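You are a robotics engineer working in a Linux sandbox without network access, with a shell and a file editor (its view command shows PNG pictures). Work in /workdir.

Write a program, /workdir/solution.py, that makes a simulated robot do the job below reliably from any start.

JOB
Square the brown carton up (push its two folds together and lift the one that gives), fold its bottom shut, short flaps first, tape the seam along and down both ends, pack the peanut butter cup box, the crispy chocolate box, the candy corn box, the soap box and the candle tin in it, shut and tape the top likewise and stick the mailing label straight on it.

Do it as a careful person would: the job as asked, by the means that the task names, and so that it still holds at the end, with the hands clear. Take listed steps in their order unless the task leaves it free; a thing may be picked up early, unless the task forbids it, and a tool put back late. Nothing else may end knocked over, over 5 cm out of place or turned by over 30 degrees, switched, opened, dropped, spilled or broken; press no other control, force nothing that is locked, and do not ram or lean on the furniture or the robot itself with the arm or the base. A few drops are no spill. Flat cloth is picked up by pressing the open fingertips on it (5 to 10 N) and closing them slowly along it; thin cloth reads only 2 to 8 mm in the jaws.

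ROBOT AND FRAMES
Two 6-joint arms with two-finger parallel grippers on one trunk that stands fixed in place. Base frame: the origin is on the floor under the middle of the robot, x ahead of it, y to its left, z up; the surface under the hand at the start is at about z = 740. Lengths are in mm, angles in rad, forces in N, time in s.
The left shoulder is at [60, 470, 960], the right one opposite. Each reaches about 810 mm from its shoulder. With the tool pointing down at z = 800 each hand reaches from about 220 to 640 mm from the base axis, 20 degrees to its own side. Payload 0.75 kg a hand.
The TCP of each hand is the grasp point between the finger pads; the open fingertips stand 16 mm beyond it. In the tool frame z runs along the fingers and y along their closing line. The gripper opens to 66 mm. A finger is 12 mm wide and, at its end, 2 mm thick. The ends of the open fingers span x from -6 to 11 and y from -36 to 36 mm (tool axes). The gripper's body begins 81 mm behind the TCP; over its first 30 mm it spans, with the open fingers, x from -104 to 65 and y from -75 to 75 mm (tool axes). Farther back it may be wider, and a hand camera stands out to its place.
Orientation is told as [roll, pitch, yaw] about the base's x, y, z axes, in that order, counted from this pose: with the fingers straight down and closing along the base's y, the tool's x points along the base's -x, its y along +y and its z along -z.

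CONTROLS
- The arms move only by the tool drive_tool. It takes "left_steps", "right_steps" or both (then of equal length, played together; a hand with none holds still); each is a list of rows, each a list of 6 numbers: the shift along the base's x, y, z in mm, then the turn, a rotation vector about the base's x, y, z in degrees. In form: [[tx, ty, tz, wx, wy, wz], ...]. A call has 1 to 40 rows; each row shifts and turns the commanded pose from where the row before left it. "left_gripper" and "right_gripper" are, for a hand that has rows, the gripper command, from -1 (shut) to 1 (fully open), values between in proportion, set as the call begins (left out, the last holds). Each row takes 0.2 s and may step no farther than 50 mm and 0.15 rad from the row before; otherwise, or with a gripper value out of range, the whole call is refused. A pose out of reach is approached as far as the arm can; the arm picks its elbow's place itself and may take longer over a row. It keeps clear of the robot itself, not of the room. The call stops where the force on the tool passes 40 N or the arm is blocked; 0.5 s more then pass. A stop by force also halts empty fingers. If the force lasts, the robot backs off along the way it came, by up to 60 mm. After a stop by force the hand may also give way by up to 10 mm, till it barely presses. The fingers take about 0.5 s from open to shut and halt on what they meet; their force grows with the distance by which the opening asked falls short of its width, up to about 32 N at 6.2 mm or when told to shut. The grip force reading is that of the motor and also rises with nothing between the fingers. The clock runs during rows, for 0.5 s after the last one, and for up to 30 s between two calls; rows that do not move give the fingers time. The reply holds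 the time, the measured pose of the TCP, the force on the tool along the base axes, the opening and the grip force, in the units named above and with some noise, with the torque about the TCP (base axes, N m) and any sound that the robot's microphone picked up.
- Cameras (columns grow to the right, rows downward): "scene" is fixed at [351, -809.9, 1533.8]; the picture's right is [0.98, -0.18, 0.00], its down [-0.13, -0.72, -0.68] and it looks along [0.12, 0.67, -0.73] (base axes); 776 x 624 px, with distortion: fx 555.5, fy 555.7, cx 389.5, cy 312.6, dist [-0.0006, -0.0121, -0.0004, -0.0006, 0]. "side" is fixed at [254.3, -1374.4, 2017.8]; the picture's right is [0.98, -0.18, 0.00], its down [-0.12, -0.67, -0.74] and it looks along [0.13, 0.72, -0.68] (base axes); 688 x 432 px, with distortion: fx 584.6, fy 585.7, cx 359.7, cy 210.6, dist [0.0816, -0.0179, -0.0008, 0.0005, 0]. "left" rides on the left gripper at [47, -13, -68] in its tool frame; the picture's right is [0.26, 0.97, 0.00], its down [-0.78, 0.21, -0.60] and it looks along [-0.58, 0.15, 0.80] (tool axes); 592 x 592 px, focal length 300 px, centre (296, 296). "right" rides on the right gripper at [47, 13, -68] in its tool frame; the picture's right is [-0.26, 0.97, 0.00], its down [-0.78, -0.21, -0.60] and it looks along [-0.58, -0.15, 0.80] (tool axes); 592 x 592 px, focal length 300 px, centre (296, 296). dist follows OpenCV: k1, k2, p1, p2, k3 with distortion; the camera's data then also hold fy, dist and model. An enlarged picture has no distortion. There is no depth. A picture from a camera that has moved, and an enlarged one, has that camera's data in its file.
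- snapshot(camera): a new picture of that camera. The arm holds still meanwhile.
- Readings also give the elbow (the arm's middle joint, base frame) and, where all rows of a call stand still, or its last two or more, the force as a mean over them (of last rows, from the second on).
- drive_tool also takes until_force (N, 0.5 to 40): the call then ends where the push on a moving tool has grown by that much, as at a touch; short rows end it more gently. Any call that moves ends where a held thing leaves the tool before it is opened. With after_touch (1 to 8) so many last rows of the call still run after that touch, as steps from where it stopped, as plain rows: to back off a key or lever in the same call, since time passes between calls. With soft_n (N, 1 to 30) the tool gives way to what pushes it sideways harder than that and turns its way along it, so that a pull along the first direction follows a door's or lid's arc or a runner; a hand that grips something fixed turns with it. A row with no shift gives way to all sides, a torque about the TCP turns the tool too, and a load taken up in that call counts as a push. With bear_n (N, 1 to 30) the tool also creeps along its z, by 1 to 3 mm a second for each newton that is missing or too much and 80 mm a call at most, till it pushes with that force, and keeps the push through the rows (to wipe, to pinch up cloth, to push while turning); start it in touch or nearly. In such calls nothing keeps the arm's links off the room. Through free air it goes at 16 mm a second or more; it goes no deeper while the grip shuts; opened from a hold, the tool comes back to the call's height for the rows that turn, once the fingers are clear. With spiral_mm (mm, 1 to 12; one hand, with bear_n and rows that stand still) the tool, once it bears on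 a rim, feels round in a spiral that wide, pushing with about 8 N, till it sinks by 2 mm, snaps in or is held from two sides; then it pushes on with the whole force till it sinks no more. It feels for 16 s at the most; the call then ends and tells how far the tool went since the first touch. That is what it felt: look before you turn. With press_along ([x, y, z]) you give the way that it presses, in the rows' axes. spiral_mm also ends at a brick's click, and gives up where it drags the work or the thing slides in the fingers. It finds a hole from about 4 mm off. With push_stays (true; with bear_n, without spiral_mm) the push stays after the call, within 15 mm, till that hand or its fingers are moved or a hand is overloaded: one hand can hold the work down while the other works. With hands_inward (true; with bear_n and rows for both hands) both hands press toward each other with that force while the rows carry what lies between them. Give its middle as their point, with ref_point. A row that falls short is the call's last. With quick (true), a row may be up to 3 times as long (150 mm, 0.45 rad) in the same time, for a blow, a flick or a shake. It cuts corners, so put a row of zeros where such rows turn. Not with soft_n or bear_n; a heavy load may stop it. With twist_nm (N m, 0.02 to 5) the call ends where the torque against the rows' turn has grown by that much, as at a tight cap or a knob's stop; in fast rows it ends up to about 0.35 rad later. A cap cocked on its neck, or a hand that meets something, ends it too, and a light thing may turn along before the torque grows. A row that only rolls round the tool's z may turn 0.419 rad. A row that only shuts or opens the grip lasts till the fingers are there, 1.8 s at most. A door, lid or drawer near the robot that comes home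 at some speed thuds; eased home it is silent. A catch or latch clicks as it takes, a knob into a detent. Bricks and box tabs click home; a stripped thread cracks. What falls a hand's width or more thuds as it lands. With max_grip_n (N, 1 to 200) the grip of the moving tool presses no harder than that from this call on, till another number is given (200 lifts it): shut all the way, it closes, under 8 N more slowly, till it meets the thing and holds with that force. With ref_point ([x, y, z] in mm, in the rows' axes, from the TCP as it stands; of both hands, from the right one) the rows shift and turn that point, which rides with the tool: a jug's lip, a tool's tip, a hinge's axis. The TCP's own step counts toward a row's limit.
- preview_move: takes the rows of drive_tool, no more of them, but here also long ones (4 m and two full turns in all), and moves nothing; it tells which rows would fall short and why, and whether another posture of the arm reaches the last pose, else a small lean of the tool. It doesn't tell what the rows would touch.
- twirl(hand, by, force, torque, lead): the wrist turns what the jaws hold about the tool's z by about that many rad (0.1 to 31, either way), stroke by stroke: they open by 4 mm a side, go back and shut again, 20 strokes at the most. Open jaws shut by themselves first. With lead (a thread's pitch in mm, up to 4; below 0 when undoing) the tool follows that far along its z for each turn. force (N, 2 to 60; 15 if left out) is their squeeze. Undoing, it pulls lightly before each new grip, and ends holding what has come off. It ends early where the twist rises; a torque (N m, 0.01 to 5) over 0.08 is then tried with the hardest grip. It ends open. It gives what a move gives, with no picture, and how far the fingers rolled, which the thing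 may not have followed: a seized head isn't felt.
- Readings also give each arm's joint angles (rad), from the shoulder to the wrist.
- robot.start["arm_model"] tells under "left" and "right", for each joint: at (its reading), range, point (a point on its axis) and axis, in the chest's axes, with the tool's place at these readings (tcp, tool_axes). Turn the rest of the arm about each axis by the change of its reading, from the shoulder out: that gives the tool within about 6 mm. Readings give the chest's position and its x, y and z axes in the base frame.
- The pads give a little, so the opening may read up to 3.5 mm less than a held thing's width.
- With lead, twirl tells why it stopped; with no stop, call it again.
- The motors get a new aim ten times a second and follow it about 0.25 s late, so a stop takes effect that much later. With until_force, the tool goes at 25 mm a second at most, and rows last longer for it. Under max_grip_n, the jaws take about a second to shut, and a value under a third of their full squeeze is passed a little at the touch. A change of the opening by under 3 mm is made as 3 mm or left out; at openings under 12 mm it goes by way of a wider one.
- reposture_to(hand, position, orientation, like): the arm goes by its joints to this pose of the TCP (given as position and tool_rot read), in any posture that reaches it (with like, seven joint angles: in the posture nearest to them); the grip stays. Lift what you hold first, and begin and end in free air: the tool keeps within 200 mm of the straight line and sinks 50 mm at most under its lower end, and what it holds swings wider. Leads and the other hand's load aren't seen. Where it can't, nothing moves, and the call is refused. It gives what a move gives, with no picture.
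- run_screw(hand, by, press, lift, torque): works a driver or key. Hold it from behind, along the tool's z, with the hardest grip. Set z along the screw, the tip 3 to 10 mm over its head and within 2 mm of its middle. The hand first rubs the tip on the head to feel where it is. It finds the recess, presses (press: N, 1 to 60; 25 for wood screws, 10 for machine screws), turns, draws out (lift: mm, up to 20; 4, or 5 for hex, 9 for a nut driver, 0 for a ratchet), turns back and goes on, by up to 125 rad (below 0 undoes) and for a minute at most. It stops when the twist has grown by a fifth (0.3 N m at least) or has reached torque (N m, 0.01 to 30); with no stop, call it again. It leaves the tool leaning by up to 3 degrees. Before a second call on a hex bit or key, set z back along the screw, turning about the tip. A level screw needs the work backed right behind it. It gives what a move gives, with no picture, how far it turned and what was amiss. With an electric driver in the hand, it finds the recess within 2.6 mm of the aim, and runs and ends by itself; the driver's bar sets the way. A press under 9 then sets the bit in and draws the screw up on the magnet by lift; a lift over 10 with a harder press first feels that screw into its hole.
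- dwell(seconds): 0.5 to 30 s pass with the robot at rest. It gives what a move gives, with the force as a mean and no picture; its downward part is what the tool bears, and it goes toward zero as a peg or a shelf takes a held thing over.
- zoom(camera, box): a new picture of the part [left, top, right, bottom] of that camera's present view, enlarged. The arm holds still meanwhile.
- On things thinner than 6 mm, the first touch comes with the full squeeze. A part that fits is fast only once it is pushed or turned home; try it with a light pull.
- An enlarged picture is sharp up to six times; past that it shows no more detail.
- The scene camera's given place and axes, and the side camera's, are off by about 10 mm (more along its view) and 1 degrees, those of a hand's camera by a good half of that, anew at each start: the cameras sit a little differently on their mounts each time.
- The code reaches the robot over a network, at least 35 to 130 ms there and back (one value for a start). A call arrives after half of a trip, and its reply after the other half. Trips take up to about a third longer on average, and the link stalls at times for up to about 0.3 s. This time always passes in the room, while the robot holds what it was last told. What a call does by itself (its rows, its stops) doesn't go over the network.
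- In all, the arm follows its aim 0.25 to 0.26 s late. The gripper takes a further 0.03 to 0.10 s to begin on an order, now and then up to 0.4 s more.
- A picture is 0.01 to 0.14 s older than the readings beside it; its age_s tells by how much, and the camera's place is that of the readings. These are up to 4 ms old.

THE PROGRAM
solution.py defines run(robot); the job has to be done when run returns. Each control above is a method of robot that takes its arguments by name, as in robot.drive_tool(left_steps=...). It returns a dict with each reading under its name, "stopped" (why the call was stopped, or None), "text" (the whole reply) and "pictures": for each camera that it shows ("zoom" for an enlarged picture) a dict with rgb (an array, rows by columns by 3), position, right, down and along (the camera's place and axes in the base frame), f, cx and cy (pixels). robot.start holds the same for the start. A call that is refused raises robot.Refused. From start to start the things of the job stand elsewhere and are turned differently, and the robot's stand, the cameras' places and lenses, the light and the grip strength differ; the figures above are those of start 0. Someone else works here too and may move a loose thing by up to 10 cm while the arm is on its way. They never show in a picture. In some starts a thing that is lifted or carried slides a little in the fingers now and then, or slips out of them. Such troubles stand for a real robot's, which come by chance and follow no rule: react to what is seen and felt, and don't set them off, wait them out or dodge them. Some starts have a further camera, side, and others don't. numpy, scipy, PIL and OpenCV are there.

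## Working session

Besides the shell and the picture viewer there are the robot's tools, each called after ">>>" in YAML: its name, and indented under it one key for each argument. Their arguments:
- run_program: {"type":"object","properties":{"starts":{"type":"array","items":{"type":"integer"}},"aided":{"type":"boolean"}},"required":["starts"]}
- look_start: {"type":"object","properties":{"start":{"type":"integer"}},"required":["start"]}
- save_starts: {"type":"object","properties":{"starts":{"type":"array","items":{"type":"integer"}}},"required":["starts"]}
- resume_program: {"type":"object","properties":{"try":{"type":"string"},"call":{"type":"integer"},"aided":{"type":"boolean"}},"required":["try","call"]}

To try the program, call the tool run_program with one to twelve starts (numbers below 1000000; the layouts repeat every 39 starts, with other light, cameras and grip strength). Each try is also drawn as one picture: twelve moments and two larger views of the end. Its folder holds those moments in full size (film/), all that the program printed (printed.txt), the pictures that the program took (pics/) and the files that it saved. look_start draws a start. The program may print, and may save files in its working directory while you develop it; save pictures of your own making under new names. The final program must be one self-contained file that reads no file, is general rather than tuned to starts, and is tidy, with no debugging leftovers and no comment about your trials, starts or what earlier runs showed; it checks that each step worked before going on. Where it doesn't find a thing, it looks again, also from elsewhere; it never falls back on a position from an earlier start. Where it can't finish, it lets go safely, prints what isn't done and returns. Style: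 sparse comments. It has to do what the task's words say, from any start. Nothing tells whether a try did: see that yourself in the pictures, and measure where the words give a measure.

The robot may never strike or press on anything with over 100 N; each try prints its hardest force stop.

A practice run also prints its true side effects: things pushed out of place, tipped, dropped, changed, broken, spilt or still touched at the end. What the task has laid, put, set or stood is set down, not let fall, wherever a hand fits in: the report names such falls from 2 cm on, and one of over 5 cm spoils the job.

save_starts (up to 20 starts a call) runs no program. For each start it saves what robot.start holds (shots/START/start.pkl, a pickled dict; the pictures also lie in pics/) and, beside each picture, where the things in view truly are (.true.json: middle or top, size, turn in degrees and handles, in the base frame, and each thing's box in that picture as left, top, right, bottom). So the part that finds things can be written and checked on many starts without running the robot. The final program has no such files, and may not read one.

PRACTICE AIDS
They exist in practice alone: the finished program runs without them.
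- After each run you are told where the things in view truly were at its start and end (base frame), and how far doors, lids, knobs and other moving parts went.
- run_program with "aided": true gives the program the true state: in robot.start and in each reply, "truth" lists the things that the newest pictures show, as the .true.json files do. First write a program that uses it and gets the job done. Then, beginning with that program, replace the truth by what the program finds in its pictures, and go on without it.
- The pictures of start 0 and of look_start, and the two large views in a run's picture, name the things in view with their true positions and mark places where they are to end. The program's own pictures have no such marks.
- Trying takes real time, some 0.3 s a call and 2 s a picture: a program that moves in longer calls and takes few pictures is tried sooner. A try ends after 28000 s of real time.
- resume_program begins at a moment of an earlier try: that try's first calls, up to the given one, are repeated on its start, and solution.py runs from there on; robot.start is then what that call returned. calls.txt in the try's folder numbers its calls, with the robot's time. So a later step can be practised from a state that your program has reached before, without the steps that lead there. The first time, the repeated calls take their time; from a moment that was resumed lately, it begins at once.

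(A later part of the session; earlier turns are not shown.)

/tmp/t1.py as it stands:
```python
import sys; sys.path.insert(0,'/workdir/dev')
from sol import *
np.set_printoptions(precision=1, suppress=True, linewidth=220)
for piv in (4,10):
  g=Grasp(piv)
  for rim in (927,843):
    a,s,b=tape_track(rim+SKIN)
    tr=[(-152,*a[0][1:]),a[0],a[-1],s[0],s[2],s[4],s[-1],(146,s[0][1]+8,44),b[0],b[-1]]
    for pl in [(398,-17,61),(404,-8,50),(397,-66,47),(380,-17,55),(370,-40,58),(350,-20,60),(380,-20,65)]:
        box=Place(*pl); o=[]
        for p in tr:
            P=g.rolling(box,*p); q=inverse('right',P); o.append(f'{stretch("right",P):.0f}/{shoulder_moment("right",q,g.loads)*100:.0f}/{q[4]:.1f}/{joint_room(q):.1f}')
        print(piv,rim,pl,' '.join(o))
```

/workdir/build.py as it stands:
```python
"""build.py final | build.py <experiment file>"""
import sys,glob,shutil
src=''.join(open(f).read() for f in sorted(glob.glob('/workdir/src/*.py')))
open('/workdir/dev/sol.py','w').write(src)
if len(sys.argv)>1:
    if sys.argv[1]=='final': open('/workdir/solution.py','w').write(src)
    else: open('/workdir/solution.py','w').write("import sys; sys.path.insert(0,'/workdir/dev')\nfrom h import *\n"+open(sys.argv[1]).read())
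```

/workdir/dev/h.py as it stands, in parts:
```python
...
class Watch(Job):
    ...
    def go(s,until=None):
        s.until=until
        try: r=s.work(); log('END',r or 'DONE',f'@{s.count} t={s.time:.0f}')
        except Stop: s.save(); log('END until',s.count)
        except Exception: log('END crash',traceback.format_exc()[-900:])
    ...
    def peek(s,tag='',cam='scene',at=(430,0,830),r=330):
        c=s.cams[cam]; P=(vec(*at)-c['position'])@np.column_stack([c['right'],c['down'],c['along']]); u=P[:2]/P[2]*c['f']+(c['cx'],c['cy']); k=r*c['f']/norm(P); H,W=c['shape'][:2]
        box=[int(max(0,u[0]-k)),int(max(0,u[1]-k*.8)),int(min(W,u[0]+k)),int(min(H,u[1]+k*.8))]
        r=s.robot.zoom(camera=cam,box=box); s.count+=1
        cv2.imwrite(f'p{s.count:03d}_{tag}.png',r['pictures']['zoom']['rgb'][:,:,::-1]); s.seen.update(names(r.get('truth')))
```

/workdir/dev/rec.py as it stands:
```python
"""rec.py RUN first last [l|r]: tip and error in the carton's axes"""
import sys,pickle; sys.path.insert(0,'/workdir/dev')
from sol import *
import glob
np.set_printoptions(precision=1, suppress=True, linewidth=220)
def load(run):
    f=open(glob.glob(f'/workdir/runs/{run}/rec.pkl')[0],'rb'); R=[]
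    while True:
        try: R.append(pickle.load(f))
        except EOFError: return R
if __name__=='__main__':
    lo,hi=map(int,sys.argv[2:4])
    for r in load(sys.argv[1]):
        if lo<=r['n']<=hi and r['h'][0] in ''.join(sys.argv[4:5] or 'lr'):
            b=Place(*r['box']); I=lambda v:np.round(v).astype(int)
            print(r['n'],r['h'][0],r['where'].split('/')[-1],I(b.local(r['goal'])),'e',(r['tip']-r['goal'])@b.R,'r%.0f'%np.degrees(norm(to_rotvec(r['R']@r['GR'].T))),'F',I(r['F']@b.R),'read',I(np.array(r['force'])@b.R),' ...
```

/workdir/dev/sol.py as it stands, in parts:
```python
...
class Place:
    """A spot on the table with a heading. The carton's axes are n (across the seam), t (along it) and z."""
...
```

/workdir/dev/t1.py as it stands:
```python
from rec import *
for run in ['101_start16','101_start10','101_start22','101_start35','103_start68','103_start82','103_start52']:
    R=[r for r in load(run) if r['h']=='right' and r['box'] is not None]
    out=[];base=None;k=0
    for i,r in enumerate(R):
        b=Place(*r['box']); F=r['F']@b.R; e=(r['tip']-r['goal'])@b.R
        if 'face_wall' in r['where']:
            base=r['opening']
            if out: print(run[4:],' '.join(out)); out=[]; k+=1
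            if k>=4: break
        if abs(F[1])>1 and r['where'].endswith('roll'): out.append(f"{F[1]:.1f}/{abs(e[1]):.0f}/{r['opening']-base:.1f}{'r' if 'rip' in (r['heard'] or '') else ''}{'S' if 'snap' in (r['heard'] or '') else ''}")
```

```bash
cd /workdir && cat src/b_rig.py
```

```text
# ---------------------------------------------------------------- motion

class Arm:
    """Turns true poses into commands, allowing for the joints' offsets, softness and friction."""

    def __init__(self, hand, reply):
        self.hand = hand
        self.true = Calibration(hand)
        self.point, self.loads = TIP, []
        self.read(reply)
        self.restart()

    def read(self, reply):
        self.angles = np.delete(reply[self.hand + '_joint angles'], 2)
        self.opening = reply[self.hand + '_opening']
        self.reading = Pose(reply[self.hand + '_position'],
                            Rotation.from_euler('xyz', reply[self.hand + '_tool_rot']).as_matrix() @ DOWN)

    def restart(self):
        self.sent, self.goal, self.q = self.reading, self.pose, self.angles + self.true.offsets
        self.lead, self.trim, self.adrift = np.zeros(6), ZERO, True

    def recalibrate(self, true):
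        self.q, self.true = self.q + true.offsets - self.true.offsets, true
        self.goal = true.forward(self.q)

    @property
    def pose(self):
        return self.true.forward(self.angles + self.true.offsets)

    @property
    def tip(self):
        return self.pose.at(self.point)

    @property
    def error(self):
        return self.goal.at(self.point) - self.tip

    @property
    def skew(self):
        return np.degrees(norm(to_rotvec(self.goal.R @ self.pose.R.T)))

    def command(self, goal, q):
        """The push is cut down where a joint would give so far that the arm counts as blocked."""
        for share in steps(1, 0.5, 0.04):
            give = deflection(self.hand, q, self.loads + [(-share * goal.F, self.point)])
            ahead = self.lead * (FRICTION + GEAR_LOSS * np.abs(give)) - give
            if np.abs(ahead[:5]).max() < 0.105:
                break
        return forward(self.hand, q + ahead - self.true.offsets)

    def check(self, path):
        q = self.q
        for goal in path:
            q = self.true.inverse(goal, q)
            if joint_room(q) < -0.05 or stretch(self.hand, goal) > REACH + 30:
                raise Trouble(f'the {self.hand} hand cannot reach {goal.p.round()}')

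    def row(self, goal):
        q = self.true.inverse(goal + self.trim, self.q)
        self.lead = np.where(np.abs(q - self.q) > 0.0015, np.sign(q - self.q), self.lead)
        self.goal, self.q = goal, q
        command = self.command(goal, q)
        row = np.r_[command.p - self.sent.p, np.degrees(to_rotvec(command.R @ self.sent.R.T))]
        row /= max(1, norm(row[:3]) / 49.5, norm(row[3:]) / 8.5)
        row = np.r_[row[:3].round(1), row[3:].round(2)]
        self.sent = Pose(self.sent.p + row[:3], from_rotvec(np.radians(row[3:])) @ self.sent.R)
        return row.tolist()

    def between(self, a, b, share):
        R = from_rotvec(to_rotvec(b.R @ a.R.T) * share) @ a.R
        start = a.at(self.point)
        return placed(start + (b.at(self.point) - start) * share, R, a.F + (b.F - a.F) * share, self.point)


def by_hand(make):
    return {h: make(h) for h in HANDS}


class Rig:
    def __init__(self, robot):
        self.robot = robot
        self.arms = by_hand(lambda h: Arm(h, robot.start))
        self.heard = ''

    def call(self, control, **arguments):
        try:
            reply = getattr(self.robot, control)(**arguments)
        except self.robot.Refused as refusal:
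            self.halt(refusal)
        if control != 'snapshot':
            for arm in self.arms.values():
                arm.read(reply)
                arm.adrift |= 'out of reach' in reply['text']
            self.heard += reply.get('heard') or ''
        return reply

    def halt(self, reason):
        for arm in self.arms.values():
            arm.restart()
        raise Trouble(str(reason))

    def drive(self, paths, **options):
        rows = {h + '_steps': [self.arms[h].row(goal) for goal in path] for h, path in paths.items()}
        if stopped := self.call('drive_tool', **rows, **options)['stopped']:
            self.halt(stopped)

    def move(self, ways, speed=28, turn=6, **options):
        """Straight lines through the poses given for each hand; speed and turn are per row."""
        ways = {h: [self.arms[h].goal] + (way if isinstance(way, list) else [way]) for h, way in ways.items()}
        paths = {h: [] for h in ways}
        for i in range(1, max(map(len, ways.values()))):
            legs = {h: (way[min(i, len(way)) - 1], way[min(i, len(way) - 1)]) for h, way in ways.items()}
            count = int(np.ceil(max(max(norm(b.p - a.p) / speed, norm(b.F - a.F) / 2.5, 0.1,
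                                        np.degrees(norm(to_rotvec(b.R @ a.R.T))) / turn) for a, b in legs.values())))
            for h, leg in legs.items():
                paths[h] += [self.arms[h].between(*leg, (k + 1) / count) for k in range(count)]
        for h, path in paths.items():
            self.arms[h].check(path)
        for i in range(0, max(map(len, paths.values())), 40):
            self.drive({h: path[i:i + 40] for h, path in paths.items()}, **options)

    def swing(self, goals, turn=7.5, arch=0, **options):
        """A move by the joints into the usual wrist posture, lifted where the fingertips would dip."""
        turns = {h: self.arms[h].true.inverse(goal) - self.arms[h].q for h, goal in goals.items()}
        shares = steps(0, 1, 0.08 / (np.abs(list(turns.values())).max() + 1e-6))[1:]

        def on_way(h, share):
            arm = self.arms[h]
            pose = arm.true.forward(arm.q + share * turns[h])
            dip = min(arm.goal.at(TIP)[2], goals[h].at(TIP)[2]) - pose.at(TIP)[2]
            return pose + (max(0, dip) + arch * sin(180 * share)) * Z
        for h in goals:
            self.arms[h].trim = ZERO
        self.move({h: [on_way(h, share) for share in shares] for h in goals}, 42, turn, **options)

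    def reposture(self, hand, goal):
        """A move by the robot's own planner; after it, the commanded pose is known exactly."""
        arm = self.arms[hand]
        q = arm.true.inverse(goal)
        arm.lead, arm.trim = np.zeros(6), ZERO
        command = arm.command(goal, q)
        position, angles = command.p.round(1), Rotation.from_matrix(command.R @ DOWN).as_euler('xyz').round(4)
        reply = self.call('reposture_to', hand=hand, position=position.tolist(), orientation=angles.tolist(),
                          like=np.insert(q - arm.true.offsets, 2, 0).round(3).tolist())
        if reply['stopped']:
            self.halt(reply['stopped'])
        arm.goal, arm.q, arm.adrift = goal, arm.true.inverse(goal, arm.angles), False
        arm.sent = Pose(position, Rotation.from_euler('xyz', angles).as_matrix() @ DOWN)

    def correct(self, hand, axes=np.eye(3), gain=0.7):
        """Takes a part of the present error along the given axes into the coming rows."""
        arm, axes = self.arms[hand], np.reshape(axes, (-1, 3))
        arm.trim = np.clip(arm.trim + gain * axes.T @ (axes @ arm.error), -20, 20)

    def settle(self, hands, tolerance=2.0, axes=np.eye(3)):
        for _ in range(3):
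            off = [h for h in hands if norm(np.reshape(axes, (-1, 3)) @ self.arms[h].error) > tolerance]
            if not off:
                return
            for h in off:
                self.correct(h, axes)
            self.drive({h: [self.arms[h].goal] for h in off})

    def grip(self, hands, opening, rows=2, **options):
        orders = {h + '_gripper': min(1.0, opening / 33 - 1) for h in hands}
        self.drive({h: [self.arms[h].goal] * rows for h in hands}, **orders, **options)

    def wait(self, seconds):
        self.call('dwell', seconds=seconds)
```

```bash
cd /workdir && cat exp/t1.py; cat dev/h.py | head -120; cat > exp/t2.py <<'EOF'
def run(robot):
    Watch(robot).go(until='stand it bottom up' if abs(robot.start['left_position'][0]-X316)<0.5 else 'pack the crispy')
EOF
ls runs/133_start316/pics | sed -n 14,60p | tr '\n' ' '
```

```text
def run(robot):
    Watch(robot).go(until='stand it')
"""harness: the real Job with logs; with aided runs also errors against the truth"""
import re,sys,os,pickle,time,traceback
from sol import *
import sol
from truth import *
np.set_printoptions(precision=1, suppress=True, linewidth=220)
LOG=open('log.txt','a')
def log(*a): print(*a,file=LOG,flush=True)
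sol.print=lambda *a: (log('  PRINT',*a),print(*a))
NOW=[None]
Place.__repr__=lambda s: f'({s.c[0]:.1f}, {s.c[1]:.1f}) turned {s.yaw:.1f}'
def rigid(A,B):
    a,b=A@(1,1j),B@(1,1j); r=((b-b.mean())*(a-a.mean()).conj()).sum(); r/=abs(r); t=b.mean()-r*a.mean()
    return Place(t.real,t.imag,np.degrees(np.angle(r)))
def carry(F,p): return Place(*F.world(p.c)[:2],p.yaw+F.yaw)
def wrapped(name,after):
    f=getattr(sol,name)
    def g(*a,**k):
        r=f(*a,**k); after(r,*a); return r
    setattr(sol,name,g)
def _found(p,views,model,guess,reach,turn,name,*a):
    s=NOW[0]
    if not s.bench:
        sup=min(support(views,m,p) for m in [model,*model.parts])
        if sup<(a[0] if a else .36)+.12: log(f'  weak {name} s{sup:.2f}')
        return
    T=s.seen; t=next((t for t in TREATS if t.name==name),None)
    q=true_treat(T,t) if t else true_gun(T) if name=='tape gun' else true_label(T)
    e=''
    if q and s.F: q=carry(s.F,q); d=q.local(p.c)[:2]; y=wrap(p.yaw-q.yaw,180)*(name!='candle tin'); e=f'err{d} {y:.1f}' if norm(d)>3.5 or abs(y)>2 or 'label' in name else ''
    sup=support(views,model,p); mv=norm(p.c-guess.c)
    if e or mv>6 or sup<0.55 or s.verbose: log(f'  [{s.count}] {name[:9]} moved{guess.local(p.c)[:2]} {wrap(p.yaw-guess.yaw,180):.0f} s{sup:.2f}',e)
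wrapped('found',_found)
wrapped('grasp_in',lambda g,*a: log(f'  grasp {g.pivot:.1f} {g.slide}'))
wrapped('hold_in',lambda h,*a: log('  hold',h.p-ON_LABEL.p,f'{np.degrees(to_rotvec(h.R@ON_LABEL.R.T))}'))
wrapped('bare_spots',lambda n,*a: log('  bare',n))
wrapped('fitted_carton',lambda r,*a: setattr(NOW[0],'share',max(r[1],NOW[0].share)))
class Stop(Exception): pass
class Watch(Job):
    verbose=False; until=None; F=None; share=0; peeks=False
    def __init__(s,robot,run=None,call=0):
        os.makedirs('st',exist_ok=True); os.makedirs('vw',exist_ok=True); s.count=call; s.seen={}; s.all={}; s.time=0; s.sounds=[]; NOW[0]=s
        if run: s.__dict__.update(pickle.load(open(f'/workdir/runs/{run}/st/{call}','rb'))); s.robot=robot
        else:
            Job.__init__(s,robot); s.cams={c:{**{k:v for k,v in p.items() if k!='rgb'},'shape':p['rgb'].shape} for c,p in robot.start['pictures'].items()}
        s.reply=robot.start
    def save(s): pickle.dump({k:v for k,v in s.__dict__.items() if k not in('robot','reply','until','verbose','peeks')},open(f'st/{s.count}','wb'))
    def drive(s,paths,**k):
        try: Job.drive(s,paths,**k)
        finally:
            with open('rec.pkl','ab') as f:
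                fr=[x for x in traceback.extract_stack() if x.filename.endswith('sol.py') and x.name in vars(Job)]
                for h in paths:
                    a=s.arms[h]; g=paths[h][-1]
                    pickle.dump(dict(n=s.count,h=h,q=a.angles,tip=a.tip,goal=g.at(a.point),F=g.F,R=a.pose.R,GR=g.R,force=s.reply.get(h+'_force'),opening=a.opening,trim=a.trim,heard=s.reply.get('heard'),
                        box=s.box and s.box.values,where='/'.join(x.name for x in fr[-2:]),line=fr[-1].lineno if fr else 0,t=s.time),f)
    def call(s,control,**k):
        r=Job.call(s,control,**k); s.count+=1
        if control!='snapshot': s.reply=r; s.time=r['time']; s.seen={}
        s.seen.update(names(r.get('truth'))); s.all.update(s.seen); s.truth=r.get('truth')
        if r.get('stopped'): log('  STOP',s.count,'/'.join(x.name for x in traceback.extract_stack() if x.name in vars(Job) and x.name[:4]!='work'),r['stopped'][:110])
        if control!='snapshot':
            odd=[l for l in r['text'].split('\n') if l.strip() and not re.match(r'(time|left_|right_|(left|right) joints allow|chest|heard|truth|stopped in|stops so far)',l.strip())]
            if odd and not r.get('stopped'): log('  TEXT',s.count,'/'.join(x.name for x in traceback.extract_stack() if x.name in vars(Job) and x.name[:4]!='work'),' / '.join(odd).replace('out of reach, approached as far as the arm can','OOR')[:170])
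            if s.verbose: open('texts.txt','a').write(f"#{s.count} {[k for k in r]}\n{r['text']}\n")
        if r.get('heard'): s.sounds.append(f"{s.count}:{r['heard'].replace('rip','r').replace(', ','').replace('snap','S')}")
        return r
    def snapshot(s,h):
        v=Job.snapshot(s,h); v.n=s.count
        pickle.dump(({k:x for k,x in v.__dict__.items() if k!='rgb'},s.truth,s.carton,s.expected,s.kinds),open(f'vw/{s.count:03d}','wb')); return v
    def inspect(s):
        s.share=0; e=s.expected; kinds=s.kinds
        try: V=Job.inspect(s)
        except Trouble: log('  unseen',f's{s.share:.2f}'); raise
        c=s.carton; T=s.seen
        if s.F is None and s.all:
            A=s.all; Q=[(true_treat(A,t),p) for t,p in s.bench.treats.items()]+[(true_label(A),s.bench.label),(true_box(A,'flat',None)[0],e.place)]
            Q=[(a.c[:2],b.c[:2]) for a,b in Q if a]; s.F=rigid(*map(np.array,zip(*Q))); log('  frame',s.F,'edge',s.bench.edge)
        o=f'  [{s.count}] {c.shape[:4]} {c.place.values} d{e.place.local(c.place.c)[:2]} {c.place.yaw-e.place.yaw:.0f} sl{c.slant:.0f} '+' '.join(f'{k[0][0]}{k[1][0].upper()}{c.angles[k]:.0f}' for k in FLAPS if k[0] in kinds)+f' s{s.share:.2f}'+'*'*(len(V)//2-1)
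        try: r=s.F and true_box(T,c.shape,c.place)
        except Exception: r=None
        if r:
            q=carry(s.F,r[0]); d=q.local(c.place.c)[:2]; y=wrap(c.place.yaw-q.yaw,180); w=T.get(C+' left wall',{}).get('now',c.slant)
            if norm(d)>3 or abs(y)>1.5 or min(abs(w-c.slant),abs(180-w-c.slant))>4: o+=f' ERR{d} {y:.1f} wall{w:.0f}'
            o+=''.join(f' TRUE {k[0][0]}{k[1][0].upper()}{v:.0f}' for k,v in r[1].items() if k[0] in kinds and abs(v-c.angles[k])>5 and not(k[0]=='long' and v>85))
        if norm(e.place.c-c.place.c)>2 or kinds or 'ERR' in o or s.share<.3 or s.verbose: log(o)
        return V
    def work_on(s,name,action):
        if s.until and s.until in name and not s.attempt: raise Stop
        s.save(); log(f'-- {name}{" #%d"%s.attempt*bool(s.attempt)} @{s.count} t={s.time:.0f}'); s.sounds=[]
        r=Job.work_on(s,name,action)
        if s.sounds: log('  heard',' '.join(s.sounds)[:500])
        if s.peeks: s.peek(name.replace(' ','_').replace("'",''))
        return r
    def let_go(s):
        s.status('let_go'); Job.let_go(s)
    def go(s,until=None):
        s.until=until
        try: r=s.work(); log('END',r or 'DONE',f'@{s.count} t={s.time:.0f}')
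        except Stop: s.save(); log('END until',s.count)
        except Exception: log('END crash',traceback.format_exc()[-900:])
    def status(s,tag='',hands=HANDS):
        t=f'  [{s.count}] {tag}'
        for h in hands:
            a=s.arms[h]; t+=f' | {h[0]} {a.tip} e{-a.error} F{np.array(s.reply.get(h+"_force",0))} o{a.opening}'
        log(t)
    def peek(s,tag='',cam='scene',at=(430,0,830),r=330):
        c=s.cams[cam]; P=(vec(*at)-c['position'])@np.column_stack([c['right'],c['down'],c['along']]); u=P[:2]/P[2]*c['f']+(c['cx'],c['cy']); k=r*c['f']/norm(P); H,W=c['shape'][:2]
        box=[int(max(0,u[0]-k)),int(max(0,u[1]-k*.8)),int(min(W,u[0]+k)),int(min(H,u[1]+k*.8))]
        r=s.robot.zoom(camera=cam,box=box); s.count+=1
        cv2.imwrite(f'p{s.count:03d}_{tag}.png',r['pictures']['zoom']['rgb'][:,:,::-1]); s.seen.update(names(r.get('truth')))
010_left.png 011_right.json 011_right.png 015_left.json 015_left.png 016_right.json 016_right.png 020_left.json 020_left.png 021_right.json 021_right.png 024_left.json 024_left.png 025_right.json 025_right.png 029_left.json 029_left.png 030_right.json 030_right.png 034_left.json 034_left.png 035_right.json 035_right.png 040_left.json 040_left.png 041_right.json 041_right.png 055_left.json 055_left.png 056_right.json 056_right.png 060_left.json 060_left.png 068_left.json 068_left.png 103_left.json 103_left.png 104_right.json 104_right.png 116_left.json 116_left.png 117_right.json 117_right.png 140_left.json 140_left.png 141_right.json 141_right.png 
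```

```bash
cd /workdir && cat > exp/t2.py <<'EOF'
class W(Watch):
    verbose=True
    def let_go(s):
        s.peek('stop',at=s.arms['left'].tip,r=170); Watch.let_go(s)
def run(robot):
    W(robot).go(until='stand it')
EOF
python3 build.py exp/t2.py
```

```text
(no output)
```

>>> run_program:
  starts: [316]
  aided: true

```text
start 316: the program ran to its end; ended at 219 s after 133 calls; force stops 1, the hardest at 41 N; side effects: none; picture: runs/134_start316/film.png
truly, at the start (base frame, mm): brown carton middle [389.0, 125.0, 742.0], turned -90.0 degrees; peanut butter cup box middle [398.0, 327.0, 760.0], turned 178.0 degrees; brown carton inside top [344.0, 125.0, 828.0], turned -90.0 degrees; crispy chocolate box middle [400.0, 420.0, 759.0], turned -180.0 degrees; candy corn box middle [533.0, 323.0, 761.0], turned 175.0 degrees; soap box middle [530.0, 416.0, 761.0], turned 178.0 degrees; candle tin middle [622.0, 376.0, 764.0], turned 88.0 degrees; mailing label middle [414.0, -419.0, 821.0], turned -90.0 degrees; brown carton back wall middle [389.0, -45.0, 752.0], turned to 178.0 degrees (shut 90.0, open 0.0); brown carton back bottom flap middle [295.0, -45.0, 752.0], turned to 0.0 degrees (shut 90.0, open 0.0); brown carton back top flap middle [483.0, -45.0, 752.0], turned to 0.0 degrees (shut 90.0, open 0.0); brown carton front bottom flap middle [295.0, 125.0, 742.0], turned to 0.0 degrees (shut 90.0, open 0.0); brown carton left wall middle [389.0, 160.0, 749.0], turned to 2.0 degrees (shut 90.0, open 0.0); brown carton left bottom flap middle [299.0, 160.0, 749.0], turned to 0.0 degrees (shut 90.0, open 0.0); brown carton front top flap middle [483.0, 125.0, 742.0], turned to 0.0 degrees (shut 90.0, open 0.0); brown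 carton left top flap middle [479.0, 160.0, 749.0], turned to 0.0 degrees (shut 90.0, open 0.0)
truly, at the end (base frame, mm): brown carton middle [423.0, -14.0, 742.0], turned -78.0 degrees; peanut butter cup box middle [413.0, 327.0, 760.0], turned 158.0 degrees; brown carton inside top [379.0, -23.0, 828.0], turned -78.0 degrees; crispy chocolate box middle [400.0, 420.0, 759.0], turned -180.0 degrees; candy corn box middle [533.0, 323.0, 761.0], turned 175.0 degrees; soap box middle [530.0, 416.0, 761.0], turned 178.0 degrees; candle tin middle [622.0, 376.0, 764.0], turned 88.0 degrees; mailing label middle [414.0, -419.0, 821.0], turned -90.0 degrees; brown carton back bottom flap middle [329.0, -27.0, 915.0], turned to 0.0 degrees (shut 90.0, open 0.0); brown carton back wall middle [421.0, -7.0, 915.0], turned to 87.6 degrees (shut 90.0, open 0.0); brown carton right bottom flap middle [359.0, -148.0, 828.0], turned to 0.0 degrees (shut 90.0, open 0.0); brown carton left wall middle [397.0, 109.0, 829.0], turned to 92.4 degrees (shut 90.0, open 0.0); brown carton right wall middle [447.0, -130.0, 829.0], turned to 92.4 degrees (shut 90.0, open 0.0); brown carton left bottom flap middle [309.0, 90.0, 829.0], turned to 0.0 degrees (shut 90.0, open 0.0); brown carton back top flap middle [513.0, 12.0, 915.0], turned to 0.0 degrees (shut 90.0, open 0.0); brown carton left top flap middle [485.0, 127.0, 829.0], turned to 0.0 degrees (shut 90.0, open 0.0)
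truly, parts that move: brown carton back wall turns from 90 (shut) to 0 (open) degrees: 178 at the start, 45 to 178 on the way, 87.6 at the end; brown carton back bottom flap turns from 90 (shut) to 0 (open) degrees: 0 at the start, 0 to 0 on the way, 0 at the end; brown carton back top flap turns from 90 (shut) to 0 (open) degrees: 0 at the start, 0 to 0 on the way, 0 at the end; brown carton front bottom flap turns from 90 (shut) to 0 (open) degrees: 0 at the start, 0 to 0.2 on the way, 0.2 at the end; brown carton left wall turns from 90 (shut) to 0 (open) degrees: 2 at the start, 2 to 135 on the way, 92.4 at the end; brown carton left bottom flap turns from 90 (shut) to 0 (open) degrees: 0 at the start, 0 to 0 on the way, 0 at the end; brown carton front top flap turns from 90 (shut) to 0 (open) degrees: 0 at the start, 0 to 0.1 on the way, 0.1 at the end; brown carton left top flap turns from 90 (shut) to 0 (open) degrees: 0 at the start, 0 to 0 on the way, 0 at the end
Trying to square the carton up: stopped in row 5 (left hand): the force on the tool passed its limit at 41 N (the readings are from after the stop); the commanded pose is now the measured one
```

```bash
cd /workdir && cut -c1-230 runs/134_start316/log.txt | head -50; ./py dev/rec.py 134_start316 42 128 l q | grep -v "pick\|put_down" | cut -c1-170; ls runs/134_start316/*.png
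```

```text
-- find the things @0 t=0
  frame (-0.5, 0.6) turned 0.6 edge (200.0, 0.0) turned 0.8
  [35] flat [388.8  44.3   0.4] d[ 0.3 -0. ] -0 sl2  s0.32
-- square the carton up @35 t=65
  [47] flat [348.5  42.   12. ] d[ 3.2 -1.3] -0 sl2  s0.34
  [50] peanut bu moved[0.6 0.3] -0 s0.73 
  [56] peanut bu moved[-0.3  0.3] 0 s0.78 
  STOP 72 square_up/push_folds stopped in row 5 (left hand): the force on the tool passed its limit at 41 N (the readings are from after the 
  PRINT Trying to square the carton up: stopped in row 5 (left hand): the force on the tool passed its limit at 41 N (the readings are from after the stop); the commanded pose is now the measured one
  [73] let_go | l [305.1 250.8 741. ] e[-0. -0. -0.] F[-2.7  2.7  6.8] o0.0 | r [ 381.7 -118.4  753.5] e[-0. -0. -0.] F[-0.4 -1.  -0.9] o66.0
  [86] flat [350.6  46.1  12.3] d[3.  3.5] 0 sl2  s0.35
-- square the carton up #1 @86 t=135
  [99] flat [348.1  45.1  12.7] d[3.2 1.9] 0 sl2  s0.34
  [111] flat [346.6  44.2  10.9] d[3.4 0.8] -1 sl2  s0.34
  [133] tube [422.1  -5.6  12.5] d[-4.9 -5.5] 2 sl92  s0.52
END until 133
42 l slide_flat [-66 106 772] e [-3.   0.8 -1.5] r1 F [0 0 0] read [ 2 -1 -2] o66 [  72   38  225  150   30 -204] 
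43 l rise [-66 106 850] e [ 0.4  1.5 -2.5] r0 F [0 0 0] read [ 0  0 -4] o66 [  71   15  222   92   41 -142] 
44 l inspect [ -90  169 1004] e [ 2.3  0.8 -1.1] r0 F [0 0 0] read [ 1 -1 -3] o66 [ 71 -29 209  26  90 -51] 
48 l seek [ 72 318 941] e [-1.7  1.8 -1.1] r0 F [0 0 0] read [-1  0  0] o66 [ 32 -23 219   5  95  -2] 
65 l rise [116 275 850] e [ 0.3  0.  -0.7] r1 F [0 0 0] read [ 0  0 -2] o66 [ 36  24 195   5  93  -5] 
66 l approach [  0 216 850] e [-1.   1.  -1.9] r0 F [0 0 0] read [ 4 -2 -2] o0 [ 44  -3 245  91  53  -9] 
67 l approach [  0 216 755] e [ 0.  -0.4 -0.5] r0 F [0 0 0] read [-1  2  2] o0 [ 45  32 249 163  38 -89] 
68 l push_folds [  0 213 741] e [2.1 0.2 0.4] r0 F [0 0 0] read [-6  7 11] o0 [  45   38  248  176   38 -103] 
71 l push_folds [  0 212 741] e [1.5 1.3 0.1] r0 F [ 0 -4 -1] read [-7 16 17] o0 [  46   38  248  176   38 -102] 
72 l push_folds [  0 212 741] e [ 1.1  1.5 -0. ] r0 F [  0 -14  -4] read [-2  3  7] o0 [  46   38  248  176   38 -102] 
74 l let_go [  1 213 741] e [ 0.4 -0.2  0.1] r0 F [0 0 0] read [-4  4  4] o0 [  46   38  248  176   38 -103] 
75 l let_go [  1 213 741] e [ 0.  -3.5  2.6] r1 F [0 0 0] read [-3  2  3] o9 [  46   37  248  177   38 -103] 
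77 l let_go [  1 226 773] e [ 1.1 -2.1  1.8] r0 F [0 0 0] read [ 2 -1 -2] o10 [ 42  23 251 146  39 -73] 
78 l let_go [  1 226 773] e [ 0.7 -2.5  2.3] r0 F [0 0 0] read [ 2 -2 -2] o66 [ 42  23 251 147  39 -74] 
79 l rise [  1 226 850] e [ 3.5 -3.1  2.6] r1 F [0 0 0] read [ 0 -1 -2] o66 [ 41  -4 246  91  54 -12] 
80 l rise [  1 226 850] e [ 3.9 -2.6  2.8] r1 F [0 0 0] read [ 0 -1 -2] o66 [ 41  -4 246  91  54 -12] 
81 l inspect [ -11  176 1004] e [ 2.4 -2.9  1.9] r1 F [0 0 0] read [ 1 -1 -2] o66 [ 70 -28 206  28  91 -53] 
87 l approach [  0 110 850] e [-1.8  1.8 -0.9] r0 F [0 0 0] read [1 0 1] o66 [  69   15  222   93   42 -144] 
88 l approach [  0 110 766] e [-0.5  2.9 -1.4] r0 F [0 0 0] read [-1  0  1] o66 [  69   40  225  153   31 -209] 
89 l approach [  0 110 766] e [ 1.9 -1.6  0.8] r0 F [0 0 0] read [-2  2  2] o66 [  69   40  223  151   31 -206] 
90 l approach [  0 110 766] e [-1.8  0.1 -1.1] r0 F [0 0 0] read [1 0 1] o66 [  70   40  224  154   31 -209] 
91 l approach [  0 110 766] e [-0.2 -0.5 -0.4] r0 F [0 0 0] read [-1  2  0] o66 [  70   40  224  152   31 -208] 
92 l slide_flat [  0 110 752] e [ 0.1 -1.2  2.1] r0 F [ 0  0 -6] read [-3  7 12] o66 [  70   44  224  166   31 -222] 
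93 l slide_flat [ -6 108 752] e [5.1 1.3 0.7] r0 F [ 0  0 -6] read [3 0 6] o66 [  70   44  224  169   30 -225] 
94 l slide_flat [ -6 108 772] e [-1.3  1.2 -3.7] r1 F [0 0 0] read [ 3 -2 -3] o66 [  71   39  225  152   30 -206] 
95 l rise [ -6 108 850] e [-1.6  0.9 -1.8] r0 F [0 0 0] read [ 0 -2 -2] o66 [  71   15  222   93   40 -142] 
96 l inspect [ -16  174 1004] e [ 0.5  0.3 -0. ] r0 F [0 0 0] read [ 1  0 -2] o66 [ 72 -30 208  25  91 -51] 
100 l approach [  0 110 850] e [-3.1  0.7 -2.5] r1 F [0 0 0] read [0 0 2] o66 [  71   15  222   92   42 -142] 
101 l approach [  0 110 766] e [-2.9  2.1 -1.8] r1 F [0 0 0] read [-1  1  1] o66 [  71   40  226  155   30 -210] 
102 l approach [  0 110 766] e [ 2.  -1.   0.4] r0 F [0 0 0] read [-3  2  0] o66 [  70   40  224  152   30 -207] 
103 l approach [  0 110 766] e [-0.9 -0.9 -0.4] r1 F [0 0 0] read [ 1 -2 -2] o66 [  71   40  224  154   30 -208] 
104 l slide_flat [  0 110 752] e [-2.   1.3  0.8] r1 F [ 0  0 -6] read [-3  6 12] o66 [  70   44  225  168   31 -224] 
105 l slide_flat [ -3 109 752] e [2.8 1.9 0.7] r0 F [ 0  0 -6] read [-1  6 10] o66 [  70   44  224  165   31 -222] 
106 l slide_flat [ -3 109 772] e [-1.5  1.3 -3.5] r1 F [0 0 0] read [ 2 -3 -4] o66 [  71   39  225  150   31 -205] 
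107 l rise [ -3 109 850] e [-0.6  0.1 -2.3] r1 F [0 0 0] read [ 0 -1 -3] o66 [  71   15  222   91   41 -141] 
108 l inspect [ -13  175 1004] e [ 0.4 -0.1  1. ] r0 F [0 0 0] read [ 0  0 -3] o66 [ 72 -30 209  25  91 -51] 
112 l approach [  0 216 850] e [-1.6  0.3 -2.2] r0 F [0 0 0] read [0 0 2] o0 [ 43  -2 244  91  54 -12] 
113 l approach [  0 216 755] e [2.3 0.4 0.4] r0 F [0 0 0] read [-1  1  1] o0 [ 43  32 248 158  39 -87] 
114 l approach [  0 216 755] e [-0.8 -0.7 -0.9] r0 F [0 0 0] read [0 0 2] o0 [ 44  33 248 161  39 -90] 
115 l push_folds [  0 213 741] e [0.4 0.5 0.6] r0 F [0 0 0] read [-7  9 14] o0 [  44   38  247  170   39 -100] 
119 l push_folds [  0 212 741] e [0.2 1.7 0.5] r0 F [ 0 -4 -1] read [-6 17 17] o0 [  44   38  247  171   39 -101] 
120 l push_folds [  0 212 741] e [-0.1  1.3 -0. ] r0 F [  0 -14  -4] read [-9 30 19] o0 [  44   38  247  170   39 -100] 
121 l lift_fold [  0 213 742] e [ 0.8 -0.7 -0.8] r0 F [  0 -10  -2] read [ 0 14  3] o0 [  44   38  247  170   38 -100] 
122 l square_up [  0 213 743] e [ 2.9 -2.2 -1.9] r1 F [ 0 -9  0] read [ 2 10 -5] o0 [  44   38  246  170   38 -100] 
123 l square_up [  0 213 743] e [ 3.  -2.3 -0.8] r1 F [ 0 -9  0] read [ 2 10 -4] o0 [ 44  38 246 169  38 -99] 
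124 l square_up [ 70  82 750] e [-6.  -1.8 -1.3] r1 F [ 0 -4  0] read [ 1  0 -1] o0 [ 52  63 205 180  56 -93] 
125 l square_up [ 70 232 940] e [-0.7  0.2 -0.5] r1 F [0 0 0] read [ 0  1 -3] o0 [ 10  -6 225 104  94 -34] 
runs/134_start316/film.png
runs/134_start316/p073_stop.png
```

```bash
cd /workdir && cat > dev/t40.py <<'EOF'
import sys,glob; sys.path.insert(0,'/workdir/dev')
from rec import *
for d in sorted(sum((glob.glob(f'/workdir/runs/{r}_start*') for r in sys.argv[1:]),[])):
    R=[r for r in load(d.split('/')[-1]) if r['h']=='left' and r['where'].endswith('push_folds')]
    o=[]
    for r in R[:6]:
        b=Place(*r['box']); f=np.round(np.array(r['force'])@b.R).astype(int); o.append(f"{-(r['F']@b.R)[1]:.0f}:{f[1]},{f[2]} e{(r['tip']-r['goal'])[2]:.1f}")
    print(d.split('_start')[1],'q3=%.2f'%R[0]['q'][2],' | '.join(o))
EOF
./py dev/t40.py 129 130 134 135 2>&1 | cut -c1-170; ls runs/133_start232/pics/*.png | xargs -n1 basename | awk -F_ '$1>255 && $1<375' | tr '\n' ' '; awk '$1>=283 && $1<=372' runs/133_start232/calls.txt | awk '{printf "%s:%s:%s ", $1,$2,substr($4,1,4)}'
```

```text
120 q3=2.06 -0:5,10 e0.7 | 4:11,11 e0.8 | 14:24,11 e0.5
134 q3=2.01 -0:1,2 e3.4 | -0:2,2 e-0.4 | 4:7,6 e-0.2 | 14:20,5 e-0.4
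199 q3=2.48 -0:1,4 e0.2 | 4:11,10 e0.6 | 14:27,20 e0.5
236 q3=2.09 -0:2,2 e2.8 | -0:4,6 e0.5 | 4:8,5 e1.5 | 13:19,8 e1.4
237 q3=2.01 -0:5,9 e1.3 | -0:7,12 e1.5 | -0:7,16 e1.5 | -0:10,19 e1.0 | 4:11,15 e1.2 | 13:25,21 e0.8
238 q3=2.48 -0:2,2 e2.1 | -0:2,2 e0.5 | 4:6,2 e0.5 | 13:20,6 e-0.0
236 q3=2.10 -0:10,13 e0.8 | 4:9,7 e0.6 | 14:21,10 e1.2
239 q3=2.03 -0:1,3 e-0.1 | 4:7,5 e-0.2 | 13:20,7 e-0.3
240 q3=1.90 -0:1,3 e3.6 | -0:2,2 e0.6 | 4:7,2 e0.1 | 14:21,6 e-0.4
241 q3=2.12 -0:2,2 e0.2 | 4:10,10 e0.5 | 14:26,12 e0.3
242 q3=2.13 -0:5,7 e0.1 | 4:9,5 e0.3 | 14:25,13 e0.7
243 q3=2.14 -0:3,3 e-0.3 | 4:7,4 e-1.2 | 14:18,8 e-0.5
244 q3=2.09 -0:3,4 e-0.6 | 4:8,6 e-0.3 | 13:20,9 e-0.3
245 q3=1.96 -0:3,5 e-0.1 | 4:10,6 e0.6 | 13:20,10 e0.3
246 q3=2.06 -0:1,2 e-0.2 | 4:6,4 e-0.4 | 13:20,10 e-0.5
247 q3=1.85 -0:4,5 e0.2 | 4:6,4 e-0.3 | 14:23,9 e-1.1
248 q3=1.93 -0:2,1 e3.2 | -0:1,2 e1.8 | -0:0,2 e0.6 | 4:6,3 e-0.6 | 14:21,5 e-0.7
277 q3=2.47 -0:2,2 e-0.2 | 4:7,4 e-0.5 | 14:22,13 e-0.7
316 q3=2.48 -0:7,11 e0.4 | 4:16,17 e0.1 | 14:3,7 e-0.0 | -0:9,14 e0.6 | 4:17,17 e0.5 | 14:30,19 e-0.0
258_left.png 259_right.png 262_left.png 271_left.png 289_left.png 290_right.png 293_left.png 309_left.png 310_right.png 314_left.png 329_left.png 330_right.png 333_left.png 349_left.png 350_right.png 353_left.png 361_left.png 283:569.5:driv 284:571.1:driv 285:572.0:driv 286:574.8:driv 287:575.6:repo 288:576.3:repo 289:577.4:dwel 290:577.4:snap 291:577.5:snap 292:581.1:driv 293:582.2:dwel 294:582.2:snap 295:583.1:driv 296:584.7:driv 297:586.2:driv 298:587.1:driv 299:588.2:driv 300:589.4:driv 301:591.0:driv 302:592.1:driv 303:593.5:driv 304:594.2:driv 305:597.0:driv 306:597.8:repo 307:598.5:repo 308:599.5:dwel 309:599.6:snap 310:599.6:snap 311:603.3:driv 312:604.4:dwel 313:604.4:snap 314:605.3:driv 315:606.9:driv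 316:608.0:driv 317:608.8:driv 318:609.5:driv 319:610.3:driv 320:611.3:dwel 321:611.3:snap 322:613.2:driv 323:615.0:driv 324:616.5:driv 325:618.3:driv 326:621.4:driv 327:623.5:driv 328:624.9:driv 329:626.2:driv 330:627.6:driv 331:628.9:driv 332:629.9:driv 333:630.9:dwel 334:631.0:snap 335:632.6:driv 336:633.4:driv 337:636.8:driv 338:637.8:dwel 339:637.8:snap 340:637.9:snap 341:643.1:driv 342:644.1:dwel 343:644.2:snap 344:645.2:driv 345:647.0:driv 346:648.1:driv 347:648.9:driv 348:649.6:driv 349:650.7:dwel 350:650.7:snap 351:652.6:driv 352:654.6:driv 353:656.1:driv 354:657.9:driv 355:662.9:driv 356:663.7:driv 357:664.5:driv 358:666.6:driv 359:668.0:driv 360:669.4:driv 361:670.7:driv 362:672.1:driv 363:673.0:driv 364:674.1:dwel 365:674.1:snap 366:675.7:driv 367:676.5:driv 368:679.2:driv 369:680.2:dwel 370:680.3:snap 371:680.3:snap 372:684.6:driv 
```

```bash
cd /workdir && python3 build.py final && cmp solution.py v/final_v7.py && echo same && wc -l solution.py && ls runs | tail -20
```

```text
same
2020 solution.py
132_start221
132_start222
132_start223
132_start224
132_start225
132_start226
132_start227
132_start228
132_start229
132_start230
132_start231
133_start232
133_start233
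133_start273
133_start274
133_start275
133_start276
133_start278
133_start316
134_start316
```

```bash
cd /workdir && cat src/b_rig.py
```

```text
# ---------------------------------------------------------------- motion

class Arm:
    """Turns true poses into commands, allowing for the joints' offsets, softness and friction."""

    def __init__(self, hand, reply):
        self.hand = hand
        self.true = Calibration(hand)
        self.point, self.loads = TIP, []
        self.read(reply)
        self.restart()

    def read(self, reply):
        self.angles = np.delete(reply[self.hand + '_joint angles'], 2)
        self.opening = reply[self.hand + '_opening']
        self.reading = Pose(reply[self.hand + '_position'],
                            Rotation.from_euler('xyz', reply[self.hand + '_tool_rot']).as_matrix() @ DOWN)

    def restart(self):
        self.sent, self.goal, self.q = self.reading, self.pose, self.angles + self.true.offsets
        self.lead, self.trim, self.adrift = np.zeros(6), ZERO, True

    def recalibrate(self, true):
        self.q, self.true = self.q + true.offsets - self.true.offsets, true
        self.goal = true.forward(self.q)

    @property
    def pose(self):
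        return self.true.forward(self.angles + self.true.offsets)

    @property
    def tip(self):
        return self.pose.at(self.point)

    @property
    def error(self):
        return self.goal.at(self.point) - self.tip

    @property
    def skew(self):
        return np.degrees(norm(to_rotvec(self.goal.R @ self.pose.R.T)))

    def command(self, goal, q):
        """The push is cut down where a joint would give so far that the arm counts as blocked."""
        for share in steps(1, 0.5, 0.04):
            give = deflection(self.hand, q, self.loads + [(-share * goal.F, self.point)])
            ahead = self.lead * (FRICTION + GEAR_LOSS * np.abs(give)) - give
            if np.abs(ahead[:5]).max() < 0.105:
                break
        return forward(self.hand, q + ahead - self.true.offsets)

    def check(self, path):
        q = self.q
        for goal in path:
            q = self.true.inverse(goal, q)
            if joint_room(q) < -0.05 or stretch(self.hand, goal) > REACH + 30:
                raise Trouble(f'the {self.hand} hand cannot reach {goal.p.round()}')

    def row(self, goal):
        q = self.true.inverse(goal + self.trim, self.q)
        self.lead = np.where(np.abs(q - self.q) > 0.0015, np.sign(q - self.q), self.lead)
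        self.goal, self.q = goal, q
        command = self.command(goal, q)
        row = np.r_[command.p - self.sent.p, np.degrees(to_rotvec(command.R @ self.sent.R.T))]
        row /= max(1, norm(row[:3]) / 49.5, norm(row[3:]) / 8.5)
        row = np.r_[row[:3].round(1), row[3:].round(2)]
        self.sent = Pose(self.sent.p + row[:3], from_rotvec(np.radians(row[3:])) @ self.sent.R)
        return row.tolist()

    def between(self, a, b, share):
        R = from_rotvec(to_rotvec(b.R @ a.R.T) * share) @ a.R
        start = a.at(self.point)
        return placed(start + (b.at(self.point) - start) * share, R, a.F + (b.F - a.F) * share, self.point)


def by_hand(make):
    return {h: make(h) for h in HANDS}


class Rig:
    def __init__(self, robot):
        self.robot = robot
        self.arms = by_hand(lambda h: Arm(h, robot.start))
        self.heard = ''

    def call(self, control, **arguments):
        try:
            reply = getattr(self.robot, control)(**arguments)
        except self.robot.Refused as refusal:
            self.halt(refusal)
        if control != 'snapshot':
            for arm in self.arms.values():
                arm.read(reply)
                arm.adrift |= 'out of reach' in reply['text']
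            self.heard += reply.get('heard') or ''
        return reply

    def halt(self, reason):
        for arm in self.arms.values():
            arm.restart()
        raise Trouble(str(reason))

    def drive(self, paths, **options):
        rows = {h + '_steps': [self.arms[h].row(goal) for goal in path] for h, path in paths.items()}
        if stopped := self.call('drive_tool', **rows, **options)['stopped']:
            self.halt(stopped)

    def move(self, ways, speed=28, turn=6, **options):
        """Straight lines through the poses given for each hand; speed and turn are per row."""
        ways = {h: [self.arms[h].goal] + (way if isinstance(way, list) else [way]) for h, way in ways.items()}
        paths = {h: [] for h in ways}
        for i in range(1, max(map(len, ways.values()))):
            legs = {h: (way[min(i, len(way)) - 1], way[min(i, len(way) - 1)]) for h, way in ways.items()}
            count = int(np.ceil(max(max(norm(b.p - a.p) / speed, norm(b.F - a.F) / 2.5, 0.1,
                                        np.degrees(norm(to_rotvec(b.R @ a.R.T))) / turn) for a, b in legs.values())))
            for h, leg in legs.items():
                paths[h] += [self.arms[h].between(*leg, (k + 1) / count) for k in range(count)]
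        for h, path in paths.items():
            self.arms[h].check(path)
        for i in range(0, max(map(len, paths.values())), 40):
            self.drive({h: path[i:i + 40] for h, path in paths.items()}, **options)

    def swing(self, goals, turn=7.5, arch=0, **options):
        """A move by the joints into the usual wrist posture, lifted where the fingertips would dip."""
        turns = {h: self.arms[h].true.inverse(goal) - self.arms[h].q for h, goal in goals.items()}
        shares = steps(0, 1, 0.08 / (np.abs(list(turns.values())).max() + 1e-6))[1:]

        def on_way(h, share):
            arm = self.arms[h]
            pose = arm.true.forward(arm.q + share * turns[h])
            dip = min(arm.goal.at(TIP)[2], goals[h].at(TIP)[2]) - pose.at(TIP)[2]
            return pose + (max(0, dip) + arch * sin(180 * share)) * Z
        for h in goals:
            self.arms[h].trim = ZERO
        self.move({h: [on_way(h, share) for share in shares] for h in goals}, 42, turn, **options)

    def reposture(self, hand, goal):
        """A move by the robot's own planner; after it, the commanded pose is known exactly."""
        arm = self.arms[hand]
        q = arm.true.inverse(goal)
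        arm.lead, arm.trim = np.zeros(6), ZERO
        command = arm.command(goal, q)
        position, angles = command.p.round(1), Rotation.from_matrix(command.R @ DOWN).as_euler('xyz').round(4)
        reply = self.call('reposture_to', hand=hand, position=position.tolist(), orientation=angles.tolist(),
                          like=np.insert(q - arm.true.offsets, 2, 0).round(3).tolist())
        if reply['stopped']:
            self.halt(reply['stopped'])
        arm.goal, arm.q, arm.adrift = goal, arm.true.inverse(goal, arm.angles), False
        arm.sent = Pose(position, Rotation.from_euler('xyz', angles).as_matrix() @ DOWN)

    def correct(self, hand, axes=np.eye(3), gain=0.7):
        """Takes a part of the present error along the given axes into the coming rows."""
        arm, axes = self.arms[hand], np.reshape(axes, (-1, 3))
        arm.trim = np.clip(arm.trim + gain * axes.T @ (axes @ arm.error), -20, 20)

    def settle(self, hands, tolerance=2.0, axes=np.eye(3)):
        for _ in range(3):
            off = [h for h in hands if norm(np.reshape(axes, (-1, 3)) @ self.arms[h].error) > tolerance]
            if not off:
                return
            for h in off:
                self.correct(h, axes)
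            self.drive({h: [self.arms[h].goal] for h in off})

    def grip(self, hands, opening, rows=2, **options):
        orders = {h + '_gripper': min(1.0, opening / 33 - 1) for h in hands}
        self.drive({h: [self.arms[h].goal] * rows for h in hands}, **orders, **options)

    def wait(self, seconds):
        self.call('dwell', seconds=seconds)
```

```bash
cd /workdir && python3 dev/ends.py 133 232 233 273 274 275 276 316 278
```

```text
232 2
233 2
273 2
274 2
275 2
276 2
316 2
278 2
```

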